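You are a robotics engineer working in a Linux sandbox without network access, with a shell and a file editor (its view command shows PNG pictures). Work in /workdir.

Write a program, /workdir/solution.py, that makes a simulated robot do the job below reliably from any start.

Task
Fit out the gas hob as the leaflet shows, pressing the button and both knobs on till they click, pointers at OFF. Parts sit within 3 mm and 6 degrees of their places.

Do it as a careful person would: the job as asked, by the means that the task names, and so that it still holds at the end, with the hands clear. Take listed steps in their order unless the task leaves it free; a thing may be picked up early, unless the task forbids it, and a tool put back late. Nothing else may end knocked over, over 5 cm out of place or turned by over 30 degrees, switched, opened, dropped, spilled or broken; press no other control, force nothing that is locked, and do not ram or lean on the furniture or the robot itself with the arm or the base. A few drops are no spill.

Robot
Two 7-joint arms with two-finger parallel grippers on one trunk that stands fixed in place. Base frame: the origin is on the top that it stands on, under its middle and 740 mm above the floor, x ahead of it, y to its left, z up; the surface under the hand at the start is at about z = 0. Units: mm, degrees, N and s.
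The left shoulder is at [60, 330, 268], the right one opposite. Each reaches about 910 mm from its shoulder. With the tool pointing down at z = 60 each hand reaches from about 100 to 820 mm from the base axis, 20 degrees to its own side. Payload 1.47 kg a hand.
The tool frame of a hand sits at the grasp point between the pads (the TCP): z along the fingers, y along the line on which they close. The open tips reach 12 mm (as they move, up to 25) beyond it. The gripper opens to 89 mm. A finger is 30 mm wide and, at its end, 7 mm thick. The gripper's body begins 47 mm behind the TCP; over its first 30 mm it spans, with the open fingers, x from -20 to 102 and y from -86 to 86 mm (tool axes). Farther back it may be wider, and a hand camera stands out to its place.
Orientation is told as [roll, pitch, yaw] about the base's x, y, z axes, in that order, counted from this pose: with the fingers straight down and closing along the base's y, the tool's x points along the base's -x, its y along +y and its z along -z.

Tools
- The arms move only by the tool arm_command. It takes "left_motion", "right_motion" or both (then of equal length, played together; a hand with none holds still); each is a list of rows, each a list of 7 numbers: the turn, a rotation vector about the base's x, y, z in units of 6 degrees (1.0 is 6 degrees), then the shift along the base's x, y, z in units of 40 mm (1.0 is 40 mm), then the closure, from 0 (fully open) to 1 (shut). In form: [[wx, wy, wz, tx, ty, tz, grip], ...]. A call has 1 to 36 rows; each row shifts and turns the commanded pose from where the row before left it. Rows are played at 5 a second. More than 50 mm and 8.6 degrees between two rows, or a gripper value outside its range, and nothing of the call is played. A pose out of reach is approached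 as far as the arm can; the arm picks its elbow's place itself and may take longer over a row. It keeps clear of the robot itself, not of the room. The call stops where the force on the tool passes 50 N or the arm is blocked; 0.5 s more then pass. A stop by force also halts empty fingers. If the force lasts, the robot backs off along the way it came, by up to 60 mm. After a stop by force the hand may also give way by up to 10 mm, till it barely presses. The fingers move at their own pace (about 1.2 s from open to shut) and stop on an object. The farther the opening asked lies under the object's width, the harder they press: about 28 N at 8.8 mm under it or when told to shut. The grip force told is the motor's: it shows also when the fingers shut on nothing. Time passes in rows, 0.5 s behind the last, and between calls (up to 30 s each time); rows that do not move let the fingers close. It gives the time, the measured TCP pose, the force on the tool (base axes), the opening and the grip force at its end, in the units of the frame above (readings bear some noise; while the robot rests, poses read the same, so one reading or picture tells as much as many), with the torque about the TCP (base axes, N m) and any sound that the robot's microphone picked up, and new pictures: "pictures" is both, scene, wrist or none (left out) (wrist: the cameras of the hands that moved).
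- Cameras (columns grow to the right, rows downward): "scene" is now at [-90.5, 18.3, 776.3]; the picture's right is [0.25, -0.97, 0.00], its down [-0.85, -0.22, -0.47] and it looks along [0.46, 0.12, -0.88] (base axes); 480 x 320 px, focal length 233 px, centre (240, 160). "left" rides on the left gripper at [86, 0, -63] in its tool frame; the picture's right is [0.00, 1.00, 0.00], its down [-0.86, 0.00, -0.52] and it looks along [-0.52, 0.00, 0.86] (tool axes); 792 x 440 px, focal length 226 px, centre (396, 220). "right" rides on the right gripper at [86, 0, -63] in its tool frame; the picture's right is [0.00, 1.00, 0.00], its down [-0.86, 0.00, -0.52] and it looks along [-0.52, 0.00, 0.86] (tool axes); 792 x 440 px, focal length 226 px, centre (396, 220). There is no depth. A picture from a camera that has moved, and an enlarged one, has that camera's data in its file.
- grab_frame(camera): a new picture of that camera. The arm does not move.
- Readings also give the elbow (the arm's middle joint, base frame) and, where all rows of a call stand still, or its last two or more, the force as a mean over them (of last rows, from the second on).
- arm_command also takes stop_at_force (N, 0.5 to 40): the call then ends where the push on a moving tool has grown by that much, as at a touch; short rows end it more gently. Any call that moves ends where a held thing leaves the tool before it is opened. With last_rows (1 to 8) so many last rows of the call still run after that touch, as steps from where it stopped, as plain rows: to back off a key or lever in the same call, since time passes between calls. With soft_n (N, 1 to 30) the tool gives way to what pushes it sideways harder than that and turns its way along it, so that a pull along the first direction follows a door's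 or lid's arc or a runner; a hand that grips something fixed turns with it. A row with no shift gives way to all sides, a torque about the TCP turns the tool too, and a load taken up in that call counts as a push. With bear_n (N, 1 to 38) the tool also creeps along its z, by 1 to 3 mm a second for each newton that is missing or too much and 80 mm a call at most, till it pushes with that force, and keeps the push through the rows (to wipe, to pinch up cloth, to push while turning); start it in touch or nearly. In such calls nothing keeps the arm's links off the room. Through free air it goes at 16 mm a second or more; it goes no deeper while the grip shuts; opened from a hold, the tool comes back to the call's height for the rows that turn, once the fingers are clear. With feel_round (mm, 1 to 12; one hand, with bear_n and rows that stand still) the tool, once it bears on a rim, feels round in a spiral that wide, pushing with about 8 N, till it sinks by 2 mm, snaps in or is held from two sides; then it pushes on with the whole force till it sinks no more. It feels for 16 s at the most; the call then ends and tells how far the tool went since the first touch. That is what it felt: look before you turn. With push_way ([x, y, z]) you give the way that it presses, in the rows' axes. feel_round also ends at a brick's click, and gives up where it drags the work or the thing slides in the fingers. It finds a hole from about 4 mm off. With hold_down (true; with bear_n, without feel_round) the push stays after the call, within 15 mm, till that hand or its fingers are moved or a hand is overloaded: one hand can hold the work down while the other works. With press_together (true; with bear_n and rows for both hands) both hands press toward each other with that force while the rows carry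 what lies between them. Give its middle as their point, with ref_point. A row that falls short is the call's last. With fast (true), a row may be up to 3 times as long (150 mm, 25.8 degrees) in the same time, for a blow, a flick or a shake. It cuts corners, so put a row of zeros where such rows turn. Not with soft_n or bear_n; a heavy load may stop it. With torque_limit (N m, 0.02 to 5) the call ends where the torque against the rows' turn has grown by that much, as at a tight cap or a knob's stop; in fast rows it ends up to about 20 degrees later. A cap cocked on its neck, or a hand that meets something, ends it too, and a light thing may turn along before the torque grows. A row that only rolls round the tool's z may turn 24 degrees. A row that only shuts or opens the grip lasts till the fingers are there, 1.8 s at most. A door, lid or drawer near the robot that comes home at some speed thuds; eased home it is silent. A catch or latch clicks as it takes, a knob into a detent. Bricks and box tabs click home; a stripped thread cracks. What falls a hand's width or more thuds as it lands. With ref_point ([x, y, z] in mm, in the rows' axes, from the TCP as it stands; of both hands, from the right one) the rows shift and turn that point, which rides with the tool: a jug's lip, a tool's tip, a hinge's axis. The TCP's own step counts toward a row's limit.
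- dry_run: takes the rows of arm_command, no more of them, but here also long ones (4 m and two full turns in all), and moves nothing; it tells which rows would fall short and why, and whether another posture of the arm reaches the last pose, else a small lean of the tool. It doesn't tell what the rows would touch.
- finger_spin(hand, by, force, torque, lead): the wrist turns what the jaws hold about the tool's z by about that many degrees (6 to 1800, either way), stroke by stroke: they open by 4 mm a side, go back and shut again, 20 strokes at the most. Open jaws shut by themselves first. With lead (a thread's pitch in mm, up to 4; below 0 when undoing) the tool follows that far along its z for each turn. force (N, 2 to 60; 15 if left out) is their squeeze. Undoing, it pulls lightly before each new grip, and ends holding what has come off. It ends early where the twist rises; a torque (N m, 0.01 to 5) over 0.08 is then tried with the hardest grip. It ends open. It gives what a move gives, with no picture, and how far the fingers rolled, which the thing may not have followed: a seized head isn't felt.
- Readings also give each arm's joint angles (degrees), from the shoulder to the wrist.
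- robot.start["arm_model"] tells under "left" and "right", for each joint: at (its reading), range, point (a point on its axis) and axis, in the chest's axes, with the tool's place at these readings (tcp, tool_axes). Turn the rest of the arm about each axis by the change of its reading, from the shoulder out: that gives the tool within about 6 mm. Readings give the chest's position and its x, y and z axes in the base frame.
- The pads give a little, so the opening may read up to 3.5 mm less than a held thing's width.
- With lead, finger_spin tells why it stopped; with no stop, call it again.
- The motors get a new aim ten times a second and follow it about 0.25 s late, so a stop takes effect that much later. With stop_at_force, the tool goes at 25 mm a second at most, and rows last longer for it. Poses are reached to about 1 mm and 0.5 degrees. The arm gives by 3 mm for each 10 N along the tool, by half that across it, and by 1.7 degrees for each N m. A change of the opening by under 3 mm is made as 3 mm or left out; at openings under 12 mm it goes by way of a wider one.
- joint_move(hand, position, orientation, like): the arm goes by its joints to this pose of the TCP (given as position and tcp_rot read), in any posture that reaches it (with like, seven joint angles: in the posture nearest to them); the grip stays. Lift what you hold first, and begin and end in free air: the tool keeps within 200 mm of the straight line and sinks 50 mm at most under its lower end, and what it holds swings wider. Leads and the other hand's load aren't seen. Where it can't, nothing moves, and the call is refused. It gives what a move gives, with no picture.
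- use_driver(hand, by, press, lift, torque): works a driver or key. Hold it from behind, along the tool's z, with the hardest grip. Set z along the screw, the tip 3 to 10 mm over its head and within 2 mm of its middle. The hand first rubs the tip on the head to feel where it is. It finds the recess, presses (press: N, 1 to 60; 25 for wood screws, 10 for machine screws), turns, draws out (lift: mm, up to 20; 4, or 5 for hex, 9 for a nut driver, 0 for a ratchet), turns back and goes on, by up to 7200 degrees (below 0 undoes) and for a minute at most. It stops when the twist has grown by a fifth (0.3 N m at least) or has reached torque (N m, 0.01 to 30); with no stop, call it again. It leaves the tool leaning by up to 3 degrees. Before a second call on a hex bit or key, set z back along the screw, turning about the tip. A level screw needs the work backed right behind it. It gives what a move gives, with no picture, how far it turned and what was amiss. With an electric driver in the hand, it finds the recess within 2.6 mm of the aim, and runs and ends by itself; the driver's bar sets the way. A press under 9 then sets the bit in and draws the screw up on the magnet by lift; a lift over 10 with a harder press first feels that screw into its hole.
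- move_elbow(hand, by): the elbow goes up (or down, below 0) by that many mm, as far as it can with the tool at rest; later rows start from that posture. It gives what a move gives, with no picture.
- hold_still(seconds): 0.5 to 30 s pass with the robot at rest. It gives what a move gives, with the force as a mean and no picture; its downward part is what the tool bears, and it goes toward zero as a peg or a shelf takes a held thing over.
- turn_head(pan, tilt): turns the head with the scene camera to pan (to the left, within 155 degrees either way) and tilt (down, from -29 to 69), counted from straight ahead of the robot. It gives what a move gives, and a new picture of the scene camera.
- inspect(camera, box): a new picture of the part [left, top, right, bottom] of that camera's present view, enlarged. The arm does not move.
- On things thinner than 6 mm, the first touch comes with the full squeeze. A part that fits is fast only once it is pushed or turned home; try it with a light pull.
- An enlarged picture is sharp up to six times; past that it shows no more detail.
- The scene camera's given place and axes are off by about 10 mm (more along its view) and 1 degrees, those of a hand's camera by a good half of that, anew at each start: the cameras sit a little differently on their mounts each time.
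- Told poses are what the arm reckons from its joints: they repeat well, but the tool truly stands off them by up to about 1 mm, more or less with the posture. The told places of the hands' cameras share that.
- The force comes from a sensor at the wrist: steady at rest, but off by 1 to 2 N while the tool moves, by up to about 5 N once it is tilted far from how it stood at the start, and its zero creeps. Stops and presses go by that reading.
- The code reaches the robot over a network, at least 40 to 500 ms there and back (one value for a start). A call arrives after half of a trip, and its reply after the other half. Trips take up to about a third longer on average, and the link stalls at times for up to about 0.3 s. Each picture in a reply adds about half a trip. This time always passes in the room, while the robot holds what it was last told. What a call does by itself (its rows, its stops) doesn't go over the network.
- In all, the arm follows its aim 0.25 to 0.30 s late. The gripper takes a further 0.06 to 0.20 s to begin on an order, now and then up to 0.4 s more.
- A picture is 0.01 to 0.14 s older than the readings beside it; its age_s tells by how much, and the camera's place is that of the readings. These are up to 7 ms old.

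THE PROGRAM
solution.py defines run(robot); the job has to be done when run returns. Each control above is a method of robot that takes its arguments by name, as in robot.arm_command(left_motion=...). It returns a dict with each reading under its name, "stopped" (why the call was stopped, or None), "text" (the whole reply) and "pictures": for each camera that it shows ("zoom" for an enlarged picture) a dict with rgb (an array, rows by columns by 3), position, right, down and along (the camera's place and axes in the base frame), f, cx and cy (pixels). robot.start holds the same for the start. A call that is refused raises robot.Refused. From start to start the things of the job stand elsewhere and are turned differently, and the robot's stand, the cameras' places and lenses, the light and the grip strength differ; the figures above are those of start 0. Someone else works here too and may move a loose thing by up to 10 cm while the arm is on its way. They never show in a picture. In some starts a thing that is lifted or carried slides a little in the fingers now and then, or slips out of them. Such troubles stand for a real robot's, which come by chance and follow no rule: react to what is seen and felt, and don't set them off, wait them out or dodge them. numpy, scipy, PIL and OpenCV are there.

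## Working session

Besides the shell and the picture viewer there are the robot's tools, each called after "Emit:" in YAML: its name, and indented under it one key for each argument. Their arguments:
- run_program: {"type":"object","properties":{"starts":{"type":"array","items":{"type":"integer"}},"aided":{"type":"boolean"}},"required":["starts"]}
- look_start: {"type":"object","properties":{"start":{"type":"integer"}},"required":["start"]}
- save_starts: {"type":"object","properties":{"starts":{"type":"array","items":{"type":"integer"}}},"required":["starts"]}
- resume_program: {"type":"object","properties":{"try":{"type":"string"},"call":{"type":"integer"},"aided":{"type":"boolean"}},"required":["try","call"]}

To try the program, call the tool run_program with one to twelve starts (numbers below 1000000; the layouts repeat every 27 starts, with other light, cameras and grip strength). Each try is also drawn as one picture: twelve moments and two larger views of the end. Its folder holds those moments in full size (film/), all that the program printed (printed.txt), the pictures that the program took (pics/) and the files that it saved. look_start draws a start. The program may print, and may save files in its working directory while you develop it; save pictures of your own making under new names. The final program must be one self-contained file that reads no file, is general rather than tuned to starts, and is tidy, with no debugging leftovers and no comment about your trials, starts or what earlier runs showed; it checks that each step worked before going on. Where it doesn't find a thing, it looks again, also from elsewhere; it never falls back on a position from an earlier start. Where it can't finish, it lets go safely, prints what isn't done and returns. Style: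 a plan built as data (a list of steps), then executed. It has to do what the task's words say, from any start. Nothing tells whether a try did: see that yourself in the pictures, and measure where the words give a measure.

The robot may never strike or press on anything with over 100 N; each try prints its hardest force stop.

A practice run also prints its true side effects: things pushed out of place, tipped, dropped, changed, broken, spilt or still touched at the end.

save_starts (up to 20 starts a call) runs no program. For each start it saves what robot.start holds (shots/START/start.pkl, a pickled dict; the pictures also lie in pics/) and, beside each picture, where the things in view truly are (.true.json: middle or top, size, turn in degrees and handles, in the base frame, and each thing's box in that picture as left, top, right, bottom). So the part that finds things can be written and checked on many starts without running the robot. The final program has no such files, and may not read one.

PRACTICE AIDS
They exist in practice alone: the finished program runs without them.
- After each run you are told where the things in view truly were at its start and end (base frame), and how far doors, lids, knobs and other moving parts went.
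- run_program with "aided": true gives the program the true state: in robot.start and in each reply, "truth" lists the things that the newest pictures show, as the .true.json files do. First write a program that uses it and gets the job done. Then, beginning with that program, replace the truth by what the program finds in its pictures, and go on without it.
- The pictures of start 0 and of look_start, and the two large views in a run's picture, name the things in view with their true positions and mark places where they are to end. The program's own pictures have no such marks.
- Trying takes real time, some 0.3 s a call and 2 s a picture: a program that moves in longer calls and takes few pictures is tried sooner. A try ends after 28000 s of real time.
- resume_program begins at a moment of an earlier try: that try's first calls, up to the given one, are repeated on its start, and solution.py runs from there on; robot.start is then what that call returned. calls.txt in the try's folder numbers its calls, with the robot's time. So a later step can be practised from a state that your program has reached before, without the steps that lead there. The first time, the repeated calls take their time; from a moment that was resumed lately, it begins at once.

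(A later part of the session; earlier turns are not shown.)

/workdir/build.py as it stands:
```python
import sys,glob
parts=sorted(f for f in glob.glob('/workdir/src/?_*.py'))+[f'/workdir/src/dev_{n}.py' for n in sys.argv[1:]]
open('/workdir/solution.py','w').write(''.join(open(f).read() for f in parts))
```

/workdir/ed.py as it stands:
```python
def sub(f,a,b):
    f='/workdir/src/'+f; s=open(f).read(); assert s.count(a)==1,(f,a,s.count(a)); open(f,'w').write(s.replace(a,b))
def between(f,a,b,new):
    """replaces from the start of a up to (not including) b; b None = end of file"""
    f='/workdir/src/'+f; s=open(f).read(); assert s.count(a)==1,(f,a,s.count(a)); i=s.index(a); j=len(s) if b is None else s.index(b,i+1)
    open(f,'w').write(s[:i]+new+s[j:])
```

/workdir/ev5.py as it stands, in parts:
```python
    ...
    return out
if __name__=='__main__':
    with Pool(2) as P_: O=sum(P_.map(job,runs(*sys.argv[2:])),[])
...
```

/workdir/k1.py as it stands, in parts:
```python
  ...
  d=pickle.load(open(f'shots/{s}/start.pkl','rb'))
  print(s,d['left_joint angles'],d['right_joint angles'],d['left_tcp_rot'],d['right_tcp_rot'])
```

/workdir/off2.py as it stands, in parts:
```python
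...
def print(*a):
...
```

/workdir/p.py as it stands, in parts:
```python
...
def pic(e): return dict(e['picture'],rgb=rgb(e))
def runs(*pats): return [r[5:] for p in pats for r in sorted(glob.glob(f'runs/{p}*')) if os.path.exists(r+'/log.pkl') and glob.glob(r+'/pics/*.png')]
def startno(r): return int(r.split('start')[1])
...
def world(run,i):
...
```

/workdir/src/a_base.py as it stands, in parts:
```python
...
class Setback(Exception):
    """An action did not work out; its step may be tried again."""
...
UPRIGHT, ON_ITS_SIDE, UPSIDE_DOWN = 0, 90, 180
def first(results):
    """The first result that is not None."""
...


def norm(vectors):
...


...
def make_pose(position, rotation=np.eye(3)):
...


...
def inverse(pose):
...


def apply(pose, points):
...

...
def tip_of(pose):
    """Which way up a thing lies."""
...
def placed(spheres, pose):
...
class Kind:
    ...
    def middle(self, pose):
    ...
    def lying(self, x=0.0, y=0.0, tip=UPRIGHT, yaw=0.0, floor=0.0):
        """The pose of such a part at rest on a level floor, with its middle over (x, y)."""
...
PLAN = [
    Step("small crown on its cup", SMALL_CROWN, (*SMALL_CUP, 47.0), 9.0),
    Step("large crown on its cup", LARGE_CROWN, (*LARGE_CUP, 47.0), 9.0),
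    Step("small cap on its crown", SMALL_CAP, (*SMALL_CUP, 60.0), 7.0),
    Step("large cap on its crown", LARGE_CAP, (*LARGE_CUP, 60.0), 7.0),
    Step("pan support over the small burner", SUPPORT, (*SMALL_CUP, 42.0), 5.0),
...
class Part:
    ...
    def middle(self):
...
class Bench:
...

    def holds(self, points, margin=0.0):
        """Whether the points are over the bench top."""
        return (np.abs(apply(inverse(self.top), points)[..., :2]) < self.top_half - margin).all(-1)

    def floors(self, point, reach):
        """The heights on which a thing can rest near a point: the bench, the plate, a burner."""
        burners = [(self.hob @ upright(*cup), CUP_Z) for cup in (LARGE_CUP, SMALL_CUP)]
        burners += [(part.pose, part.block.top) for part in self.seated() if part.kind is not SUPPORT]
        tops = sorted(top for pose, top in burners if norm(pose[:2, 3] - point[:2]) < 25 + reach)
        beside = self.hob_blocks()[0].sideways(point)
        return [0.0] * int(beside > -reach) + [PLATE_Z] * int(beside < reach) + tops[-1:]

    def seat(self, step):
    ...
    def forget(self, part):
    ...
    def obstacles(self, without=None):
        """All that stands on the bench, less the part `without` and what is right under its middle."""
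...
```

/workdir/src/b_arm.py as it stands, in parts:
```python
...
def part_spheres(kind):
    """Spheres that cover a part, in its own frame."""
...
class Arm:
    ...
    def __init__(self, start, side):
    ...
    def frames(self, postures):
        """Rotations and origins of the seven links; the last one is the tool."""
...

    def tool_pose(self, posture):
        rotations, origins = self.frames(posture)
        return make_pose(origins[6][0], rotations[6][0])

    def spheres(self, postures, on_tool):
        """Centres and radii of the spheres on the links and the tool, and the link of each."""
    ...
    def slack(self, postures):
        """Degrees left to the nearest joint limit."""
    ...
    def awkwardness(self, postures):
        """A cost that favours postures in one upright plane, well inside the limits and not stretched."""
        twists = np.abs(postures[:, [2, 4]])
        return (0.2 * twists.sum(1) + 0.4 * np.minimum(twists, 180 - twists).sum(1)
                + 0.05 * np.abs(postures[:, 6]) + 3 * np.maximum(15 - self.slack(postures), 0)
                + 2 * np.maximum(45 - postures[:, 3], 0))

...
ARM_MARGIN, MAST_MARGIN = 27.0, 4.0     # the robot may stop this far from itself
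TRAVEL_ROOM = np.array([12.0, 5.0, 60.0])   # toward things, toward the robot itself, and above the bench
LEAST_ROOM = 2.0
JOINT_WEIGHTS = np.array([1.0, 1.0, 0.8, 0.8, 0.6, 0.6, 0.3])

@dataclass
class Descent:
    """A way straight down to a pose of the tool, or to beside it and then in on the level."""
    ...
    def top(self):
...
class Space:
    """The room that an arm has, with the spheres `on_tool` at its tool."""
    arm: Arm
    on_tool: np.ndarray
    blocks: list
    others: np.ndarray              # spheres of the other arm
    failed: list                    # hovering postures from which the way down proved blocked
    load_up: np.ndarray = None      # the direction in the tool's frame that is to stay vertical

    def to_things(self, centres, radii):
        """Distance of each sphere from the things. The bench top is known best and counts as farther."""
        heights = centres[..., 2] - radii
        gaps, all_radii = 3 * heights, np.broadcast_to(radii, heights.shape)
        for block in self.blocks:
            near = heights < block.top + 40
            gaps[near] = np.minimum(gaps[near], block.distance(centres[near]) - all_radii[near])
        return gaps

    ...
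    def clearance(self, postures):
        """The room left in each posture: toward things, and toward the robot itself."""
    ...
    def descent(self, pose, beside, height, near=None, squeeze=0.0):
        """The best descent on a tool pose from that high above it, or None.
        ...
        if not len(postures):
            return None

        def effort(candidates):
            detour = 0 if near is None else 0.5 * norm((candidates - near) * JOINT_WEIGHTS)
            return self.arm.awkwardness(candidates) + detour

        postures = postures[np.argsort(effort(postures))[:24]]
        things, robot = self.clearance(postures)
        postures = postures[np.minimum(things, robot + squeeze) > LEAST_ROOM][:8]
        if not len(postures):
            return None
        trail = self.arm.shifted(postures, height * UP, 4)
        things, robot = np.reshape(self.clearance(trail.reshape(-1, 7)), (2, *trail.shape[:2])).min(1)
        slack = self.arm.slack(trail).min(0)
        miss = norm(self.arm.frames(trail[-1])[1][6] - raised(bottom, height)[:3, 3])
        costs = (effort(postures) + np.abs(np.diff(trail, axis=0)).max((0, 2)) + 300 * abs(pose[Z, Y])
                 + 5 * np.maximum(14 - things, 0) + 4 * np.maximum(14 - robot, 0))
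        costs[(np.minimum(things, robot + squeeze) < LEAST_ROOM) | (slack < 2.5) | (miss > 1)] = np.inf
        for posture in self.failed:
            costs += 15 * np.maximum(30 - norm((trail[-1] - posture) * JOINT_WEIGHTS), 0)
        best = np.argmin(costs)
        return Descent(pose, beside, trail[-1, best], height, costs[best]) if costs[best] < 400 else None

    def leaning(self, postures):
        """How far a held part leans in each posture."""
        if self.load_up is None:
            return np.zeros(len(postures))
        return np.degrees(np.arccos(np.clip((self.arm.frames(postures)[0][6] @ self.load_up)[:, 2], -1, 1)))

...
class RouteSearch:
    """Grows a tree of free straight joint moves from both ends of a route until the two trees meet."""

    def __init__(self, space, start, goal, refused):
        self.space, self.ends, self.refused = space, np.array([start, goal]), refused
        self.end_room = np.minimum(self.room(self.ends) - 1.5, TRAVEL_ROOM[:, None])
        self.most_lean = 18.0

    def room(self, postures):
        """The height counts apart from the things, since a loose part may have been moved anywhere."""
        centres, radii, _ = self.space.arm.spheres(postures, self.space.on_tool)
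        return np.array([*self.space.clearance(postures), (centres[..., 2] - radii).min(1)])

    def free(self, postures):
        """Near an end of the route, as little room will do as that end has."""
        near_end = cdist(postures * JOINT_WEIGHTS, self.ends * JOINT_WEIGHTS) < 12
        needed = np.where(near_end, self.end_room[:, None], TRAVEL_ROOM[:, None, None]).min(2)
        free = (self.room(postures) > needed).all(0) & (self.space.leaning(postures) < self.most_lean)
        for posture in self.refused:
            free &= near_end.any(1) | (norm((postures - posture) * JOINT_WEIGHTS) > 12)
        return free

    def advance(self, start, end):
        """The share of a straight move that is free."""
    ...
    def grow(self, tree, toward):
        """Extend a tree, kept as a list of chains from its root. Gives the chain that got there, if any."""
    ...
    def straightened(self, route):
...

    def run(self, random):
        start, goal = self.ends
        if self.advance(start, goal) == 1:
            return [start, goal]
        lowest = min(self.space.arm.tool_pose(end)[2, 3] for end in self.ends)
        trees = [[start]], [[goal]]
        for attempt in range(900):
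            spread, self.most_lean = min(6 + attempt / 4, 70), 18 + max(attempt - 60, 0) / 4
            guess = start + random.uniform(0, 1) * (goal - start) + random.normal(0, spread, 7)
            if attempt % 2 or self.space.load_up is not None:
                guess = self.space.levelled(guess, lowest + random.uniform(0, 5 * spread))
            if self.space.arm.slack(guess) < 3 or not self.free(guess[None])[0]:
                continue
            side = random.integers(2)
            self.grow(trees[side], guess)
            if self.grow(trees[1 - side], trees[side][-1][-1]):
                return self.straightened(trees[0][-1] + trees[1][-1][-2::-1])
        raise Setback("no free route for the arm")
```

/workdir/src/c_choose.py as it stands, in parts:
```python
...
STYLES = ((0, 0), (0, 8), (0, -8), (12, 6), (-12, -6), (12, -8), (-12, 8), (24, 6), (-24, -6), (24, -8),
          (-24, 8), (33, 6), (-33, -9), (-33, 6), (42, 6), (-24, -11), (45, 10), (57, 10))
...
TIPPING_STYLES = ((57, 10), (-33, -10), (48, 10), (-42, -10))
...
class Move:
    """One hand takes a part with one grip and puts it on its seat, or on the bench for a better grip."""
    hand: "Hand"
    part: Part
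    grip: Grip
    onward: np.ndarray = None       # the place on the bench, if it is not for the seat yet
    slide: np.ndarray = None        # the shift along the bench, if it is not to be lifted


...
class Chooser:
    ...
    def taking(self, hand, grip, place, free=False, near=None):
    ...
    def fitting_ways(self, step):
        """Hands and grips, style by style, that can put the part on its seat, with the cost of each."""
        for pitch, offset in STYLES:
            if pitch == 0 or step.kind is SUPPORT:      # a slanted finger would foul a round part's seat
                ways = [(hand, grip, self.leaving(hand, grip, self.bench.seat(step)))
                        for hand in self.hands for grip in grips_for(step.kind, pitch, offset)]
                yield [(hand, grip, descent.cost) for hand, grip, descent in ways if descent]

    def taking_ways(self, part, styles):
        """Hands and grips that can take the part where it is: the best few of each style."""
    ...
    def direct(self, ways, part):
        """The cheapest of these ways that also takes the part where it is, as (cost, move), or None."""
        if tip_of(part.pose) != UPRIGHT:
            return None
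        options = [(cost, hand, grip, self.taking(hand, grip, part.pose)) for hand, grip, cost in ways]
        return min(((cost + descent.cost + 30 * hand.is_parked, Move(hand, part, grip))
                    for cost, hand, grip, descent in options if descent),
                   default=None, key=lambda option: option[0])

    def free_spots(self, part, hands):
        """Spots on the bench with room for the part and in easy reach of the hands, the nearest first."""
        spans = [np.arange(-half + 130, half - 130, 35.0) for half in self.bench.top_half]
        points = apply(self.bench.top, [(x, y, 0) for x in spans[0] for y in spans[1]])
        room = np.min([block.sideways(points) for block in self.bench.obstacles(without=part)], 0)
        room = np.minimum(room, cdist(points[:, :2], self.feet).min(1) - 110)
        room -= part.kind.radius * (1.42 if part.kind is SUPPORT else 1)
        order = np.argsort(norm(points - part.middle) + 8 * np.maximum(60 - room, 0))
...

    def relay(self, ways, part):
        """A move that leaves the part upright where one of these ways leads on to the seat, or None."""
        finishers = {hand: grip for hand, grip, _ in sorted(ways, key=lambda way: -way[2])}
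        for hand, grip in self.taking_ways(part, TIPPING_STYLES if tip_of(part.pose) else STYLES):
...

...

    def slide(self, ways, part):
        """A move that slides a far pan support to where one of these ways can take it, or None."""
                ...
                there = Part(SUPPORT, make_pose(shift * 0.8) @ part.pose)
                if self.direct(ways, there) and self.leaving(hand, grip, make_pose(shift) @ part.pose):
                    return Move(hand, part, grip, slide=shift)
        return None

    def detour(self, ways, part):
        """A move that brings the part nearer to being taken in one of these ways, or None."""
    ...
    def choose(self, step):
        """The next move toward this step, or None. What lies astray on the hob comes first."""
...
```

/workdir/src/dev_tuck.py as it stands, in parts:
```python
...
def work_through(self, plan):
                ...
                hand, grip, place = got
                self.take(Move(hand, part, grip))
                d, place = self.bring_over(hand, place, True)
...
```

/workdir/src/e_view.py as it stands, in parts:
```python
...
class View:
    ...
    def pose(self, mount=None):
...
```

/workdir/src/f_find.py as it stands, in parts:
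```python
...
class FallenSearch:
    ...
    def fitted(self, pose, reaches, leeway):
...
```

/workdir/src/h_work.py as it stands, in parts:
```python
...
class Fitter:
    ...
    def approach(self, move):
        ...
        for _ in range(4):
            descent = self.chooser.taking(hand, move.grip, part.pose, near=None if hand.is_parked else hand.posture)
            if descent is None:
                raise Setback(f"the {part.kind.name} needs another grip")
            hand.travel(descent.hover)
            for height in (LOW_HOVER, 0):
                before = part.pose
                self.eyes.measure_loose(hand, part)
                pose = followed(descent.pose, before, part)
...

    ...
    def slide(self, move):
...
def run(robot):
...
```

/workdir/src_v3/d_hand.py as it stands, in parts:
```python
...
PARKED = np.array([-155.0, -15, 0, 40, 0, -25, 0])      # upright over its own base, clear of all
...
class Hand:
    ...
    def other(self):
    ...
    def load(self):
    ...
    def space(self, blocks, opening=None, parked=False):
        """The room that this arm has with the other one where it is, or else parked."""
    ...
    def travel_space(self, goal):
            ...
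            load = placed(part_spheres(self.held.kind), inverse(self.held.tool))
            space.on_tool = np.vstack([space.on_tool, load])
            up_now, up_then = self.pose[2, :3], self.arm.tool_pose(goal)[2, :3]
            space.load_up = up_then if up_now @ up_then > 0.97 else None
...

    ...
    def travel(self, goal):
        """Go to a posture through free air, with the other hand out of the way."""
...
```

```bash
cd /workdir && python3 - <<'E'
from ed import *
between('b_arm.py','''        def effort(candidates):''','''        things, robot = self.clearance(postures)
        postures = postures[np.minimum''','''        def detour(candidates):
            return 0 if near is None else 0.5 * norm((candidates - near) * JOINT_WEIGHTS)

        postures = postures[np.argsort(self.arm.awkwardness(postures) + detour(postures))[:24]]
''')
between('b_arm.py','''        costs = (effort(postures)''','''    def leaning(''','''        costs = (self.arm.awkwardness(postures) + np.abs(np.diff(trail, axis=0)).max((0, 2))
                 + 300 * abs(pose[Z, Y]) + 5 * np.maximum(14 - things, 0) + 4 * np.maximum(14 - robot, 0))
        for posture in self.failed:
            costs += 15 * np.maximum(30 - norm((trail[-1] - posture) * JOINT_WEIGHTS), 0)
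        usable = (np.minimum(things, robot + squeeze) > LEAST_ROOM) & (slack > 2.5) & (miss < 1) & (costs < 400)
        costs = np.where(usable, costs + detour(trail[-1]), np.inf)
        best = np.argmin(costs)
        return Descent(pose, beside, trail[-1, best], height, costs[best]) if usable[best] else None

''')
sub('c_choose.py','''    grip: Grip
    onward: np.ndarray = None ''','''    grip: Grip
    posture: np.ndarray             # the part is best taken in a posture like this, to keep its way short
    onward: np.ndarray = None ''')
sub('c_choose.py','''that can put the part on its seat, with the cost of each."""''','''that can put the part on its seat, with the descent of each."""''')
sub('c_choose.py','''                yield [(hand, grip, descent.cost) for hand, grip, descent in ways if descent]''','''                yield [way for way in ways if way[2]]''')
between('c_choose.py','''        options = [(cost, hand, grip, self.taking''','''    def free_spots''','''        options = [(leaving.cost + taking.cost + 30 * hand.is_parked, Move(hand, part, grip, taking.hover))
                   for hand, grip, leaving in ways
                   if (taking := self.taking(hand, grip, part.pose, near=leaving.hover))]
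        return min(options, default=None, key=lambda option: option[0])

''')
between('c_choose.py','''        finishers = {hand''','''    def slide(self, ways''','''        finishers = {hand: grip for hand, grip, _ in sorted(ways, key=lambda way: -way[2].cost)}
        for hand, grip in self.taking_ways(part, TIPPING_STYLES if tip_of(part.pose) else STYLES):
            for finisher in sorted(finishers, key=lambda finisher: finisher is not hand):
                for spot in self.free_spots(part, (hand, finisher))[:12]:
                    place = part.kind.lying(*spot)
                    leaving = self.leaving(hand, grip, place, free=True)
                    if leaving and self.taking(finisher, finishers[finisher], place, free=True):
                        return Move(hand, part, grip, leaving.hover, place)
        return None

    def lay_ready(self, part, tip):
        """A move that leaves a part that way up, at a place where it can be taken or tipped over, or None."""
        for hand, grip in self.taking_ways(part, STYLES if tip == tip_of(part.pose) else TIPPING_STYLES):
            for spot in self.free_spots(part, [hand])[:8]:
                places = [part.kind.lying(*spot, tip, yaw)
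                          for yaw in (range(0, 360, 30) if tip == ON_ITS_SIDE else [0])]
                options = [(leaving, place) for place in places
                           if (leaving := self.leaving(hand, grip, place, free=True))]
                for leaving, place in sorted(options, key=lambda option: option[0].cost):
                    if tip == UPRIGHT or any(self.taking_ways(Part(part.kind, place), TIPPING_STYLES[:2])):
                        return Move(hand, part, grip, leaving.hover, place)
        return None

''')
sub('c_choose.py','''                if self.direct(ways, there) and self.leaving(hand, grip, make_pose(shift) @ part.pose):
                    return Move(hand, part, grip, slide=shift)''','''                leaving = self.direct(ways, there) and self.leaving(hand, grip, make_pose(shift) @ part.pose)
                if leaving:
                    return Move(hand, part, grip, leaving.hover, slide=shift)''')
sub('h_work.py','''near=None if hand.is_parked else hand.posture)''','''near=move.posture)''')
sub('h_work.py','''            hand.travel(descent.hover)
            for height''','''            hand.travel(descent.hover)
            move.posture = descent.hover
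            for height''')
sub('dev_tuck.py','Move(hand, part, grip)','Move(hand, part, grip, None)')
E
cat > ev6.py <<'E'
from p import *
from multiprocessing import Pool
def job(r):
    L=pickle.load(open(f'runs/{r}/log.pkl','rb'));i=next(i for i,e in enumerate(L) if 'measure_loose' in e['by'])
    b,rig,ch=world(r,i);out=[];rig.readings=dict(rig.readings)
    for h in rig.hands:rig.readings[h.side+'_joint angles']=PARKED;h.is_parked=True
    for step in PLAN:
        t=time.time();m=ch.choose(step)
        if m is None: out.append(f'{r} {step.kind.name} none');continue
        h=m.hand;h.is_parked=False;h.other.is_parked=True
        a=ch.taking(h,m.grip,m.part.pose,near=m.posture);b.forget(m.part)
        if m.slide is None:
            z=ch.leaving(h,m.grip,b.seat(step) if m.onward is None else m.onward,m.onward is not None,a.hover)
            sp=h.space(b.obstacles(),step.kind.width,True);sp.on_tool=np.vstack([sp.on_tool,placed(part_spheres(step.kind),inverse(m.grip.tool))]);sp.load_up=z.pose[2,:3]
            try:
                route=RouteSearch(sp,a.hover,z.hover,[]).run(rig.random)
                Q=np.vstack([np.linspace(p,q,20) for p,q in zip(route,route[1:])]);P=h.arm.frames(Q)[1][6]
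                edge=(b.top_half-np.abs(apply(inverse(b.top),P)[:,:2])).min(1);lean=sp.leaning(Q).max()
                if edge.min()<min(edge[0],edge[-1],100)-15 or P[:,2].max()>220 or lean>20:
                    out.append(f'{r} {step.kind.name} {h.side} {m.part.middle[:2].round()} edge {edge.min():.0f} z {P[:,2].max():.0f} lean {lean:.0f} len {norm(np.diff(P,axis=0)).sum():.0f}/{norm(P[0]-P[-1]):.0f} legs {len(route)-1} {a.hover.round().astype(int)} {z.hover.round().astype(int)}')
            except Setback as s: out.append(f'{r} {step.kind.name} {s}')
        b.fitted.append(step)
    return out
if __name__=='__main__':
    R={startno(r):r for r in [x[5:] for p in('021','022','027','033','034') for x in sorted(glob.glob(f'runs/{p}*'))]}
    with Pool(2) as P_:
        for o in P_.imap(job,R.values()):
            for l in o:print(re.sub(' +',' ',l))
E
time python3 ev6.py
```

```text
034_start0 large burner crown left [173. 491.] edge -358 z 284 lean 39 len 3054/199 legs 3 [ 25 -37 -58 155 141 -54 -17] [ -3 -39 0 169 0 50 -2]
021_start3 large burner crown left [ 98. 460.] edge 74 z 162 lean 39 len 1270/308 legs 3 [-28 -34 -29 163 159 -49 -99] [ 20 -32 0 165 0 47 -6]
034_start4 small burner crown left [104. 202.] edge 264 z 211 lean 47 len 633/306 legs 1 [115 -34 -29 163 159 -49 -15] [ -8 -24 0 159 0 45 -47]
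034_start4 pan support left [823. 486.] edge 278 z 242 lean 13 len 419/283 legs 2 [-23 59 18 41 -8 72 -38] [ -43 16 16 105 1 71 -156]
034_start4 spark button left [47. 92.] edge -227 z 271 lean 37 len 3394/273 legs 4 [ 93 -44 0 168 0 56 123] [ 53 -32 -30 158 160 -53 -14]
021_start7 pan support right [343. 177.] edge 217 z 364 lean 0 len 855/486 legs 3 [ 60 17 0 107 0 56 -15] [ 0 -6 0 136 0 51 -52]
027_start1 large burner crown left [ 51. 440.] edge -147 z 225 lean 38 len 1951/276 legs 4 [ -19 -50 -59 162 145 -63 -104] [ -8 -13 -26 147 -8 57 2]
027_start1 pan support left [507. 504.] edge 297 z 251 lean 0 len 491/387 legs 2 [-22 -1 0 130 0 51 -4] [ 36 -18 0 147 0 51 -41]
027_start1 knob left [218. 440.] edge 237 z 225 lean 40 len 994/520 legs 3 [ 42 -40 -53 154 143 -59 -122] [ 50 11 0 117 0 51 3]
022_start11 small burner cap left [152. 246.] edge 252 z 211 lean 46 len 511/244 legs 1 [ 65 -30 -16 163 169 -47 -122] [ 10 -15 0 150 0 45 -98]
022_start11 pan support left [886. 426.] edge 85 z 294 lean 27 len 1010/517 legs 3 [-16 55 4 54 27 50 -59] [ 9 17 2 119 160 -73 -25]
022_start12 knob left [125. 464.] edge 177 z 310 lean 44 len 2085/384 legs 4 [-14 -36 -32 159 157 -54 -18] [ 41 -23 0 155 0 49 -72]
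022_start13 pan support left [499. 615.] edge 357 z 243 lean 0 len 475/433 legs 2 [-33 7 0 121 0 53 5] [ 29 -25 0 153 0 52 -69]
022_start13 pan support left [ 530. -173.] edge 312 z 249 lean 0 len 512/458 legs 2 [49 41 0 67 0 72 44] [ 12 -31 0 155 0 56 94]
022_start13 knob left [146. 402.] edge -417 z 318 lean 49 len 1887/157 legs 2 [ 23 -45 -51 159 154 -62 -106] [-47 -23 -10 152 -4 62 6]
022_start15 large burner crown left [197. 457.] edge -300 z 293 lean 54 len 3648/163 legs 4 [ 35 -39 -55 157 141 -55 -49] [ 4 -48 0 173 0 54 -8]
022_start15 pan support left [ 440. -226.] edge 294 z 268 lean 0 len 606/538 legs 2 [52 44 0 62 0 74 94] [ 3 -41 0 161 0 60 6]
022_start2 pan support left [439. 532.] edge 348 z 225 lean 0 len 412/379 legs 2 [-27 -10 0 140 0 50 13] [ 38 -27 0 154 0 53 -45]
033_start5 pan support left [407. 614.] edge 324 z 222 lean 0 len 481/393 legs 2 [-35 4 0 124 0 52 -60] [ 22 -33 0 158 0 54 20]
033_start5 knob left [ 91. 461.] edge 173 z 241 lean 50 len 1073/420 legs 1 [ -50 -33 -17 160 168 -52 -115] [ 49 -21 0 153 0 48 -88]
033_start6 small burner crown left [123. 126.] edge 250 z 158 lean 38 len 674/400 legs 2 [ 0 -26 58 150 -151 -49 20] [ 6 2 0 134 0 44 -44]
033_start6 small burner cap left [248. 324.] edge -288 z 314 lean 43 len 2024/246 legs 4 [ 80 -39 -55 156 141 -55 -4] [ 6 1 0 133 0 46 -29]
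022_start8 pan support left [477. -51.] edge 305 z 222 lean 0 len 658/532 legs 2 [ 39 16 0 106 0 58 -52] [ -34 -32 0 155 0 57 -123]
022_start9 small burner crown left [185. 306.] edge 159 z 221 lean 47 len 546/260 legs 1 [ 52 -34 -28 163 160 -49 -108] [ 8 -5 0 142 0 43 -36]
027_start17 pan support left [836. 306.] edge 242 z 242 lean 5 len 303/257 legs 2 [ 7 49 -7 58 3 62 14] [ -30 16 23 106 1 69 -146]
027_start18 knob left [176. 456.] edge 224 z 187 lean 44 len 866/393 legs 2 [ 26 -43 -48 157 144 -60 1] [ 43 -16 0 148 0 48 -81]
034_start19 knob left [528. 484.] edge 73 z 279 lean 53 len 671/329 legs 1 [-18 10 0 119 0 51 64] [ 18 -30 -36 155 158 -52 -34]
034_start19 knob left [175. 172.] edge -413 z 351 lean 39 len 2816/315 legs 4 [ 132 -40 -54 153 143 -59 -150] [-36 -42 0 166 0 55 6]
034_start19 spark button left [ 33. 177.] edge -345 z 190 lean 33 len 1591/445 legs 3 [-133 35 -145 158 -156 -54 18] [-38 -23 0 154 0 49 5]
033_start21 large burner crown right [ 101. -190.] edge 213 z 147 lean 38 len 706/358 legs 3 [ 123 -33 -33 162 157 -49 -100] [-19 -19 0 156 0 44 -4]
033_start22 pan support left [ 557. -102.] edge 253 z 305 lean 0 len 962/480 legs 2 [ 39 33 0 80 0 67 139] [ -8 -35 0 158 0 58 -2]
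033_start23 pan support right [ 576. -133.] edge 239 z 303 lean 6 len 1117/467 legs 2 [ 23 12 0 111 0 57 35] [ 68 43 0 65 0 73 -19]
033_start24 small burner crown left [253. 370.] edge -162 z 410 lean 37 len 2143/253 legs 4 [ 68 -38 -58 155 141 -55 -3] [ 19 -4 0 140 0 43 -21]
033_start25 large burner cap left [672. 717.] edge 198 z 250 lean 0 len 802/627 legs 1 [-33 70 0 24 0 86 162] [ 26 -43 0 170 0 54 7]
033_start25 pan support left [ 355. -127.] edge 279 z 221 lean 0 len 499/402 legs 2 [ 55 11 0 115 0 54 -22] [ 3 -28 0 155 0 53 43]
033_start25 pan support left [809. 389.] edge 309 z 223 lean 16 len 549/507 legs 1 [ 11 49 -19 58 7 65 42] [ 18 -27 14 149 3 68 159]
033_start26 knob left [694. 485.] edge 68 z 224 lean 0 len 532/474 legs 1 [ -14 41 0 72 0 67 -119] [-46 -46 0 168 0 57 50]
033_start26 knob left [233. 251.] edge -360 z 257 lean 42 len 2102/295 legs 3 [101 -41 -52 154 143 -60 132] [-44 -26 0 156 0 49 -8]
real	3m20.011s
user	6m12.129s
sys	0m10.275s
```

```bash
cd /workdir && python3 - <<'E'
from ed import *
between('a_base.py','''    def holds(self, points, margin=0.0):''','''    def floors(''','''    def inland(self, points):
        """How far the points are inside the edge of the bench top."""
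        return (self.top_half - np.abs(apply(inverse(self.top), points)[..., :2])).min(-1)

    def holds(self, points):
        return self.inland(points) > 0

''')
sub('b_arm.py','''TRAVEL_ROOM = np.array([12.0, 5.0, 60.0])   # toward things, toward the robot itself, and above the bench
''','''# Toward things, toward the robot itself, above the bench, and for a load inside the bench's edge.
TRAVEL_ROOM = np.array([12.0, 5.0, 60.0, 100.0])
''')
between('b_arm.py','''    def __init__(self, space, start, goal, refused):''','''    def free(self, postures):''','''    def __init__(self, space, start, goal, refused):
        self.space, self.ends, self.refused = space, np.array([start, goal]), refused
        self.end_room = np.minimum(self.room(self.ends) - 1.5, TRAVEL_ROOM[:, None])
        self.way_room = np.r_[TRAVEL_ROOM[:3], self.end_room[3].min() - 20]
        self.most_lean = 18.0 if start[5] * goal[5] > 0 else 60.0       # the wrist cannot flip with a level load

    def room(self, postures):
        """The height counts apart from the things, since a loose part may have been moved anywhere."""
        centres, radii, _ = self.space.arm.spheres(postures, self.space.on_tool)
        inland = self.space.load_inland(self.space.arm.tool_points(postures))
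        return np.array([*self.space.clearance(postures), (centres[..., 2] - radii).min(1), inland])

''')
sub('b_arm.py','''self.end_room[:, None], TRAVEL_ROOM[:, None, None])''','''self.end_room[:, None], self.way_room[:, None, None])''')
sub('b_arm.py','''    load_up: np.ndarray = None      # the direction in the tool's frame that is to stay vertical
''','''    load_up: np.ndarray = None      # the direction in the tool's frame that is to stay vertical
    load_over: Bench = None         # the bench over which a load is to stay
''')
sub('b_arm.py','''    def leaning(self, postures):''','''    def load_inland(self, points):
        return self.load_over.inland(points) if self.load_over else np.full(len(points), np.inf)

    def leaning(self, postures):''')
sub('b_arm.py','''    def tool_pose(self, posture):''','''    def tool_points(self, postures):
        return self.frames(postures)[1][6]

    def tool_pose(self, posture):''')
sub('b_arm.py','''norm(self.arm.frames(trail[-1])[1][6] - raised''','''norm(self.arm.tool_points(trail[-1]) - raised''')
between('b_arm.py','''    def run(self, random):''',None,'''    def guesses(self, random, spread, count=60):
        """Free postures round the straight move, those that take the tool the least way round first."""
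        arm, (start, goal) = self.space.arm, self.ends
        ends = arm.tool_points(self.ends)
        loose = start + random.uniform(0, 1, (count, 1)) * (goal - start) + random.normal(0, spread, (count, 7))
        heights = ends[:, 2].min() + random.uniform(0, 20 + 5 * spread, count)
        guesses = np.vstack([loose, *map(self.space.levelled, loose, heights)])
        guesses = guesses[np.argsort(cdist(arm.tool_points(guesses), ends).sum(1))]
        return guesses[(arm.slack(guesses) > 3) & self.free(guesses)]

    def run(self, random):
        start, goal = self.ends
        trees = [[start]], [[goal]]
        for spread in (3, 6, 10, 14, 18, 24, 30, 36, 44, 52, 60, 70, 70):
            if self.advance(start, goal) == 1:
                return [start, goal]
            for guess in self.guesses(random, spread):
                side = random.integers(2)
                self.grow(trees[side], guess)
                if self.grow(trees[1 - side], trees[side][-1][-1]):
                    return self.straightened(trees[0][-1] + trees[1][-1][-2::-1])
            self.most_lean += spread / 2
        raise Setback("no free route for the arm")

''')
sub('d_hand.py','''            space.on_tool = np.vstack([space.on_tool, load])
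''','''            space.on_tool, space.load_over = np.vstack([space.on_tool, load]), self.rig.bench
''')
E
grep -n "holds(" src/?_*.py | grep -v "def " | cut -c1-60; sed -i 's/;sp.load_up=z.pose\[2,:3\]/;sp.load_up=z.pose[2,:3];sp.load_over=b;t=time.time()/; s/legs {len(route)-1} .*/legs {len(route)-1} {time.time()-t:.1f}s'"'"')/' ev6.py; time python3 ev6.py
```

```text
src/f_find.py:283:    return (total / weight * bench.holds(g
src/f_find.py:325:    places = [place for place in places if
src/f_find.py:470:        roughs = [self.scanned(pose) for t
src/g_eyes.py:52:        found = [(apart(pose, near), hand, 
034_start0 large burner crown left [173. 491.] edge 246 z 246 lean 54 len 681/199 legs 1 0.0s
021_start3 large burner crown left [ 98. 460.] edge 180 z 211 lean 48 len 815/308 legs 1 0.0s
034_start4 small burner crown left [104. 202.] edge 264 z 211 lean 47 len 633/306 legs 1 0.0s
034_start4 spark button left [47. 92.] edge 277 z 255 lean 55 len 836/273 legs 1 0.0s
027_start1 large burner crown left [ 51. 440.] edge 127 z 194 lean 57 len 734/276 legs 2 0.2s
027_start1 knob left [218. 440.] edge 200 z 332 lean 59 len 1035/520 legs 1 0.0s
034_start10 pan support right [595. 78.] edge 208 z 229 lean 0 len 535/397 legs 2 0.6s
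022_start11 small burner cap left [152. 246.] edge 252 z 211 lean 46 len 511/244 legs 1 0.0s
022_start11 pan support left [886. 426.] edge 272 z 267 lean 39 len 750/517 legs 2 0.1s
022_start12 pan support left [545. -79.] edge 246 z 237 lean 0 len 407/338 legs 2 0.7s
022_start12 knob left [125. 464.] edge 177 z 253 lean 52 len 945/384 legs 1 0.0s
022_start13 knob left [146. 402.] edge 212 z 220 lean 60 len 623/157 legs 2 0.4s
022_start15 large burner crown left [197. 457.] edge 285 z 251 lean 57 len 673/163 legs 1 0.0s
022_start15 pan support left [ 440. -226.] edge 299 z 242 lean 4 len 588/538 legs 2 0.1s
033_start5 pan support left [ 411. -121.] edge 263 z 233 lean 0 len 598/549 legs 2 0.1s
033_start5 knob left [ 91. 461.] edge 173 z 241 lean 50 len 1073/420 legs 1 0.0s
033_start6 small burner crown left [123. 126.] edge 250 z 246 lean 49 len 821/400 legs 1 0.0s
033_start6 small burner cap left [248. 324.] edge 174 z 279 lean 54 len 598/246 legs 1 0.0s
022_start9 small burner crown left [185. 306.] edge 159 z 221 lean 47 len 546/260 legs 1 0.0s
027_start18 knob left [176. 456.] edge 224 z 287 lean 56 len 907/393 legs 1 0.0s
034_start19 knob left [528. 484.] edge 96 z 253 lean 50 len 617/329 legs 2 0.1s
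034_start19 knob left [175. 172.] edge 95 z 287 lean 59 len 752/315 legs 1 0.0s
034_start19 spark button no free route for the arm
033_start21 large burner crown right [ 101. -190.] edge 213 z 212 lean 47 len 712/358 legs 1 0.0s
033_start23 pan support right [ 576. -133.] edge 239 z 237 lean 0 len 545/467 legs 2 0.6s
033_start24 small burner crown left [253. 370.] edge 164 z 267 lean 53 len 645/253 legs 1 0.0s
033_start25 large burner cap left [672. 717.] edge 198 z 250 lean 0 len 802/627 legs 1 0.0s
033_start25 pan support left [809. 389.] edge 309 z 223 lean 16 len 549/507 legs 1 0.0s
033_start26 knob left [694. 485.] edge 68 z 224 lean 0 len 532/474 legs 1 0.0s
033_start26 knob left [233. 251.] edge 74 z 283 lean 57 len 679/295 legs 1 0.0s
real	3m4.267s
user	5m51.226s
sys	0m2.040s
```

```bash
cd /workdir && python3 - <<'E'
from ed import *
sub('b_arm.py','''            self.most_lean += spread / 2
''','''            self.most_lean += spread / 2
            self.way_room[3] -= 10 * max(spread - 20, 0)
''')
sub('b_arm.py','''                + 2 * np.maximum(45 - postures[:, 3], 0))''','''                + 2 * np.maximum(45 - postures[:, 3], 0) + 2 * np.maximum(twists[:, 0] - 90, 0))''')
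sub('b_arm.py','''            return 0 if near is None else 0.5 * norm((candidates - near) * JOINT_WEIGHTS)
''','''            return 0 if near is None else 0.5 * norm((candidates - near) * JOINT_WEIGHTS) + 60 * flips(candidates, near)
''')
sub('b_arm.py','''18.0 if start[5] * goal[5] > 0 else 60.0       # the wrist cannot flip with a level load''','''60.0 if flips(start, goal) else 18.0''')
sub('b_arm.py','''@dataclass
class Descent:''','''def flips(postures, other):
    """Whether the wrist has to flip over between postures, which it cannot do with the tool plumb."""
    return postures[..., 5] * other[5] < 0


@dataclass
class Descent:''')
E
python3 build.py log; cp -r src src_v4
```

```text
(no output)
```

Emit:
run_program:
  starts: [24,28,31,33,38,40,42,46,50,53]

```text
start 24: the program ran to its end; ended at 664 s after 388 calls; force stops 0; side effects: none; picture: runs/035_start24/film.png
truly, at the start (base frame, mm): gas hob middle [467.0, 236.0, 33.0], turned -129.0 degrees; large burner crown middle [711.0, 487.0, 10.0], turned -158.0 degrees; large burner cap middle [555.0, 621.0, 8.0], turned 127.0 degrees; pan support middle [865.0, 395.0, 24.0], turned -114.0 degrees; small burner crown middle [249.0, 370.0, 10.0], turned -34.0 degrees; small burner cap middle [240.0, 274.0, 8.0], turned -124.0 degrees; pan support middle [313.0, -139.0, 24.0], turned 171.0 degrees; hob knob middle [638.0, 641.0, 12.0], turned 110.0 degrees; hob knob middle [130.0, 173.0, 12.0], turned -143.0 degrees; spark button middle [255.0, 32.0, 9.0], turned -116.0 degrees; gas hob leaflet middle [676.0, 45.0, 133.0], turned -136.0 degrees
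truly, at the end (base frame, mm): gas hob middle [467.0, 236.0, 33.0], turned -129.0 degrees; large burner crown middle [553.0, 340.0, 57.0], turned -174.0 degrees; large burner cap middle [553.0, 340.0, 68.0], turned 87.0 degrees; pan support middle [552.0, 340.0, 66.0], turned 141.0 degrees; small burner cap middle [440.0, 204.0, 68.0], turned -121.0 degrees; pan support middle [440.0, 203.0, 66.0], turned -130.0 degrees; hob knob middle [349.0, 96.0, 56.0], turned -129.0 degrees; hob knob middle [406.0, 49.0, 56.0], turned -129.0 degrees; spark button middle [293.0, 141.0, 53.0], turned -96.0 degrees; gas hob leaflet middle [676.0, 45.0, 133.0], turned -136.0 degrees

start 28: the program ran to its end; ended at 602 s after 356 calls; force stops 0; side effects: none; picture: runs/035_start28/film.png
truly, at the start (base frame, mm): gas hob middle [342.0, 125.0, 33.0], turned -77.0 degrees; large burner cap middle [211.0, 608.0, 8.0], turned -59.0 degrees; pan support middle [506.0, 504.0, 24.0], turned -162.0 degrees; small burner crown middle [145.0, -29.0, 10.0], turned -19.0 degrees; small burner cap middle [300.0, -378.0, 8.0], turned -126.0 degrees; pan support middle [583.0, -255.0, 24.0], turned 38.0 degrees; hob knob middle [217.0, 438.0, 12.0], turned 3.0 degrees; hob knob middle [363.0, -173.0, 12.0], turned -106.0 degrees; spark button middle [195.0, -191.0, 9.0], turned -24.0 degrees; gas hob leaflet middle [652.0, 141.0, 133.0], turned -91.0 degrees
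truly, at the end (base frame, mm): gas hob middle [342.0, 125.0, 33.0], turned -77.0 degrees; large burner cap middle [311.0, 255.0, 68.0], turned -136.0 degrees; pan support middle [353.0, 84.0, 66.0], turned 103.0 degrees; small burner crown middle [353.0, 85.0, 57.0], turned 56.0 degrees; small burner cap middle [353.0, 85.0, 68.0], turned -83.0 degrees; pan support middle [311.0, 257.0, 66.0], turned 103.0 degrees; hob knob middle [382.0, -53.0, 56.0], turned -77.0 degrees; hob knob middle [454.0, -36.0, 56.0], turned -77.0 degrees; spark button middle [312.0, -70.0, 53.0], turned -10.0 degrees; gas hob leaflet middle [652.0, 141.0, 133.0], turned -91.0 degrees

start 31: the program ran to its end; ended at 480 s after 319 calls; force stops 0; side effects: none; picture: runs/035_start31/film.png
truly, at the start (base frame, mm): gas hob middle [385.0, 406.0, 33.0], turned -129.0 degrees; large burner crown middle [430.0, 737.0, 10.0], turned 108.0 degrees; large burner cap middle [548.0, 644.0, 8.0], turned 140.0 degrees; pan support middle [825.0, 486.0, 24.0], turned -115.0 degrees; small burner crown middle [105.0, 203.0, 10.0], turned 154.0 degrees; small burner cap middle [356.0, 70.0, 8.0], turned -89.0 degrees; pan support middle [290.0, -97.0, 24.0], turned 106.0 degrees; hob knob middle [326.0, 625.0, 12.0], turned -37.0 degrees; hob knob middle [167.0, 81.0, 12.0], turned 154.0 degrees; spark button middle [49.0, 94.0, 9.0], turned 2.0 degrees; gas hob leaflet middle [662.0, 196.0, 133.0], turned -130.0 degrees
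truly, at the end (base frame, mm): gas hob middle [385.0, 406.0, 33.0], turned -129.0 degrees; large burner crown middle [469.0, 511.0, 57.0], turned 52.0 degrees; large burner cap middle [470.0, 511.0, 68.0], turned 101.0 degrees; pan support middle [470.0, 511.0, 66.0], turned 142.0 degrees; small burner crown middle [359.0, 373.0, 57.0], turned -143.0 degrees; small burner cap middle [359.0, 373.0, 68.0], turned -68.0 degrees; pan support middle [360.0, 373.0, 66.0], turned -129.0 degrees; hob knob middle [269.0, 264.0, 56.0], turned -128.0 degrees; hob knob middle [327.0, 218.0, 56.0], turned -128.0 degrees; spark button middle [213.0, 309.0, 53.0], turned 98.0 degrees; gas hob leaflet middle [662.0, 196.0, 133.0], turned -130.0 degrees

start 33: the program ran to its end; ended at 573 s after 372 calls; force stops 0; side effects: none; picture: runs/035_start33/film.png
truly, at the start (base frame, mm): gas hob middle [523.0, 310.0, 33.0], turned -141.0 degrees; large burner crown middle [335.0, 415.0, 10.0], turned -88.0 degrees; large burner cap middle [722.0, 611.0, 8.0], turned 86.0 degrees; pan support middle [934.0, 402.0, 24.0], turned 137.0 degrees; small burner crown middle [124.0, 127.0, 10.0], turned 108.0 degrees; small burner cap middle [249.0, 324.0, 8.0], turned -118.0 degrees; pan support middle [250.0, -69.0, 24.0], turned -60.0 degrees; hob knob middle [733.0, 274.0, 12.0], turned 137.0 degrees; hob knob middle [266.0, 191.0, 12.0], turned 77.0 degrees; spark button middle [149.0, 356.0, 9.0], turned -70.0 degrees
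truly, at the end (base frame, mm): gas hob middle [523.0, 310.0, 33.0], turned -141.0 degrees; large burner crown middle [628.0, 396.0, 57.0], turned -139.0 degrees; large burner cap middle [628.0, 395.0, 68.0], turned 35.0 degrees; pan support middle [628.0, 396.0, 66.0], turned 39.0 degrees; small burner cap middle [492.0, 283.0, 68.0], turned 86.0 degrees; pan support middle [491.0, 283.0, 66.0], turned 39.0 degrees; hob knob middle [427.0, 138.0, 56.0], turned -141.0 degrees; hob knob middle [380.0, 195.0, 56.0], turned -141.0 degrees; spark button middle [335.0, 251.0, 53.0], turned -106.0 degrees; gas hob leaflet middle [747.0, 76.0, 133.0], turned -139.0 degrees

start 38: the program ran to its end; ended at 1382 s after 709 calls; force stops 0; side effects: none; picture: runs/035_start38/film.png
truly, at the start (base frame, mm): gas hob middle [377.0, 312.0, 33.0], turned -47.0 degrees; large burner crown middle [458.0, 503.0, 10.0], turned -51.0 degrees; large burner cap middle [792.0, 646.0, 8.0], turned -130.0 degrees; pan support middle [886.0, 430.0, 24.0], turned -31.0 degrees; small burner crown middle [44.0, 162.0, 10.0], turned 135.0 degrees; small burner cap middle [152.0, 246.0, 8.0], turned 163.0 degrees; pan support middle [315.0, -1.0, 24.0], turned -132.0 degrees; hob knob middle [540.0, 609.0, 12.0], turned -66.0 degrees; hob knob middle [239.0, 212.0, 12.0], turned -79.0 degrees; spark button middle [135.0, 116.0, 9.0], turned -50.0 degrees; gas hob leaflet middle [694.0, 112.0, 133.0], turned -137.0 degrees
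truly, at the end (base frame, mm): gas hob middle [377.0, 312.0, 33.0], turned -47.0 degrees; large burner crown middle [285.0, 411.0, 57.0], turned -62.0 degrees; large burner cap middle [285.0, 411.0, 68.0], turned -133.0 degrees; pan support middle [885.0, 429.0, 24.0], turned -32.0 degrees; small burner cap middle [406.0, 282.0, 68.0], turned 60.0 degrees; pan support middle [406.0, 280.0, 66.0], turned -137.0 degrees; hob knob middle [540.0, 609.0, 12.0], turned -66.0 degrees; hob knob middle [239.0, 212.0, 12.0], turned -79.0 degrees; spark button middle [135.0, 116.0, 9.0], turned -50.0 degrees

start 40: the program ran to its end; ended at 560 s after 375 calls; force stops 0; side effects: none; picture: runs/035_start40/film.png
truly, at the start (base frame, mm): gas hob middle [339.0, 176.0, 33.0], turned -98.0 degrees; large burner crown middle [319.0, 636.0, 10.0], turned -35.0 degrees; large burner cap middle [214.0, 491.0, 8.0], turned 142.0 degrees; pan support middle [499.0, 616.0, 24.0], turned 38.0 degrees; small burner crown middle [52.0, -95.0, 10.0], turned -17.0 degrees; small burner cap middle [156.0, -286.0, 8.0], turned 154.0 degrees; pan support middle [530.0, -173.0, 24.0], turned 85.0 degrees; hob knob middle [147.0, 401.0, 12.0], turned 22.0 degrees; hob knob middle [145.0, -27.0, 12.0], turned 38.0 degrees; spark button middle [376.0, -141.0, 9.0], turned 18.0 degrees; gas hob leaflet middle [633.0, 175.0, 133.0], turned -89.0 degrees
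truly, at the end (base frame, mm): gas hob middle [339.0, 176.0, 33.0], turned -98.0 degrees; large burner cap middle [357.0, 310.0, 68.0], turned -30.0 degrees; pan support middle [333.0, 134.0, 66.0], turned -98.0 degrees; small burner crown middle [334.0, 134.0, 57.0], turned -5.0 degrees; small burner cap middle [334.0, 134.0, 68.0], turned 86.0 degrees; pan support middle [357.0, 309.0, 66.0], turned 172.0 degrees; hob knob middle [312.0, -5.0, 56.0], turned -98.0 degrees; hob knob middle [385.0, -15.0, 56.0], turned -98.0 degrees; spark button middle [240.0, 5.0, 53.0], turned 10.0 degrees; gas hob leaflet middle [633.0, 175.0, 133.0], turned -89.0 degrees

start 42: the program ran to its end; ended at 449 s after 328 calls; force stops 0; side effects: none; picture: runs/035_start42/film.png
truly, at the start (base frame, mm): gas hob middle [287.0, 181.0, 33.0], turned -86.0 degrees; large burner crown middle [199.0, 456.0, 10.0], turned -168.0 degrees; pan support middle [543.0, 550.0, 24.0], turned -36.0 degrees; small burner crown middle [130.0, -44.0, 10.0], turned -170.0 degrees; small burner cap middle [139.0, -179.0, 8.0], turned 36.0 degrees; pan support middle [440.0, -227.0, 24.0], turned -139.0 degrees; hob knob middle [451.0, 186.0, 12.0], turned 84.0 degrees; hob knob middle [219.0, -98.0, 12.0], turned -78.0 degrees; spark button middle [280.0, -213.0, 9.0], turned -36.0 degrees; gas hob leaflet middle [597.0, 148.0, 133.0], turned -88.0 degrees
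truly, at the end (base frame, mm): gas hob middle [287.0, 181.0, 33.0], turned -86.0 degrees; large burner cap middle [278.0, 315.0, 68.0], turned 26.0 degrees; pan support middle [290.0, 138.0, 66.0], turned -176.0 degrees; small burner cap middle [290.0, 138.0, 68.0], turned 85.0 degrees; pan support middle [279.0, 316.0, 66.0], turned -177.0 degrees; hob knob middle [296.0, -2.0, 56.0], turned -87.0 degrees; hob knob middle [370.0, 3.0, 56.0], turned -86.0 degrees; spark button middle [224.0, -7.0, 53.0], turned -49.0 degrees; gas hob leaflet middle [597.0, 148.0, 133.0], turned -88.0 degrees

start 46: the program ran to its end; ended at 555 s after 341 calls; force stops 0; side effects: none; picture: runs/035_start46/film.png
truly, at the start (base frame, mm): gas hob middle [379.0, 338.0, 33.0], turned 132.0 degrees; large burner crown middle [537.0, 701.0, 10.0], turned -102.0 degrees; large burner cap middle [640.0, 449.0, 8.0], turned 126.0 degrees; pan support middle [835.0, 439.0, 24.0], turned -134.0 degrees; small burner crown middle [167.0, 53.0, 10.0], turned 23.0 degrees; small burner cap middle [134.0, 240.0, 8.0], turned 59.0 degrees; pan support middle [289.0, -74.0, 24.0], turned 93.0 degrees; hob knob middle [526.0, 483.0, 12.0], turned 72.0 degrees; hob knob middle [176.0, 170.0, 12.0], turned 14.0 degrees; spark button middle [35.0, 175.0, 9.0], turned 140.0 degrees; gas hob leaflet middle [678.0, 103.0, 133.0], turned -146.0 degrees
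truly, at the end (base frame, mm): gas hob middle [379.0, 338.0, 33.0], turned 132.0 degrees; large burner crown middle [471.0, 238.0, 57.0], turned -137.0 degrees; large burner cap middle [471.0, 238.0, 68.0], turned 107.0 degrees; pan support middle [471.0, 238.0, 66.0], turned -47.0 degrees; small burner cap middle [352.0, 369.0, 68.0], turned -154.0 degrees; pan support middle [351.0, 369.0, 66.0], turned 132.0 degrees; hob knob middle [257.0, 474.0, 56.0], turned 132.0 degrees; spark button middle [311.0, 523.0, 53.0], turned -88.0 degrees; gas hob leaflet middle [678.0, 103.0, 133.0], turned -146.0 degrees

start 50: the program ran to its end; ended at 650 s after 360 calls; force stops 0; side effects: none; picture: runs/035_start50/film.png
truly, at the start (base frame, mm): gas hob middle [304.0, 191.0, 33.0], turned -94.0 degrees; large burner crown middle [184.0, 642.0, 10.0], turned 178.0 degrees; large burner cap middle [237.0, 506.0, 8.0], turned 47.0 degrees; pan support middle [491.0, 595.0, 24.0], turned 98.0 degrees; small burner crown middle [84.0, 182.0, 10.0], turned -42.0 degrees; small burner cap middle [412.0, -207.0, 8.0], turned -17.0 degrees; pan support middle [576.0, -134.0, 24.0], turned -12.0 degrees; hob knob middle [506.0, 398.0, 12.0], turned 111.0 degrees; hob knob middle [195.0, -90.0, 12.0], turned 15.0 degrees; spark button middle [345.0, -207.0, 9.0], turned -145.0 degrees; gas hob leaflet middle [663.0, 181.0, 133.0], turned -91.0 degrees
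truly, at the end (base frame, mm): gas hob middle [304.0, 191.0, 33.0], turned -94.0 degrees; large burner cap middle [314.0, 325.0, 68.0], turned -2.0 degrees; pan support middle [302.0, 149.0, 66.0], turned -4.0 degrees; small burner cap middle [303.0, 148.0, 68.0], turned 9.0 degrees; pan support middle [313.0, 326.0, 66.0], turned 87.0 degrees; hob knob middle [291.0, 9.0, 56.0], turned -93.0 degrees; hob knob middle [365.0, 4.0, 56.0], turned -93.0 degrees; spark button middle [219.0, 13.0, 53.0], turned -146.0 degrees; gas hob leaflet middle [663.0, 181.0, 133.0], turned -91.0 degrees

start 53: the program ran to its end; ended at 525 s after 362 calls; force stops 0; side effects: none; picture: runs/035_start53/film.png
truly, at the start (base frame, mm): gas hob middle [386.0, 393.0, 33.0], turned 126.0 degrees; large burner crown middle [747.0, 680.0, 10.0], turned 88.0 degrees; large burner cap middle [556.0, 661.0, 8.0], turned -120.0 degrees; pan support middle [866.0, 364.0, 24.0], turned -74.0 degrees; small burner crown middle [218.0, 142.0, 10.0], turned -108.0 degrees; small burner cap middle [77.0, 96.0, 8.0], turned -25.0 degrees; pan support middle [243.0, -29.0, 24.0], turned -146.0 degrees; hob knob middle [691.0, 484.0, 12.0], turned -74.0 degrees; hob knob middle [233.0, 251.0, 12.0], turned -35.0 degrees; spark button middle [134.0, 239.0, 9.0], turned 72.0 degrees; gas hob leaflet middle [609.0, -27.0, 133.0], turned -140.0 degrees
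truly, at the end (base frame, mm): gas hob middle [386.0, 393.0, 33.0], turned 126.0 degrees; large burner crown middle [467.0, 284.0, 57.0], turned 51.0 degrees; large burner cap middle [466.0, 284.0, 68.0], turned -158.0 degrees; pan support middle [466.0, 285.0, 66.0], turned 126.0 degrees; small burner cap middle [362.0, 427.0, 68.0], turned -19.0 degrees; pan support middle [361.0, 427.0, 66.0], turned -54.0 degrees; hob knob middle [280.0, 542.0, 56.0], turned 127.0 degrees; spark button middle [338.0, 585.0, 53.0], turned -132.0 degrees; gas hob leaflet middle [609.0, -27.0, 133.0], turned -140.0 degrees
```

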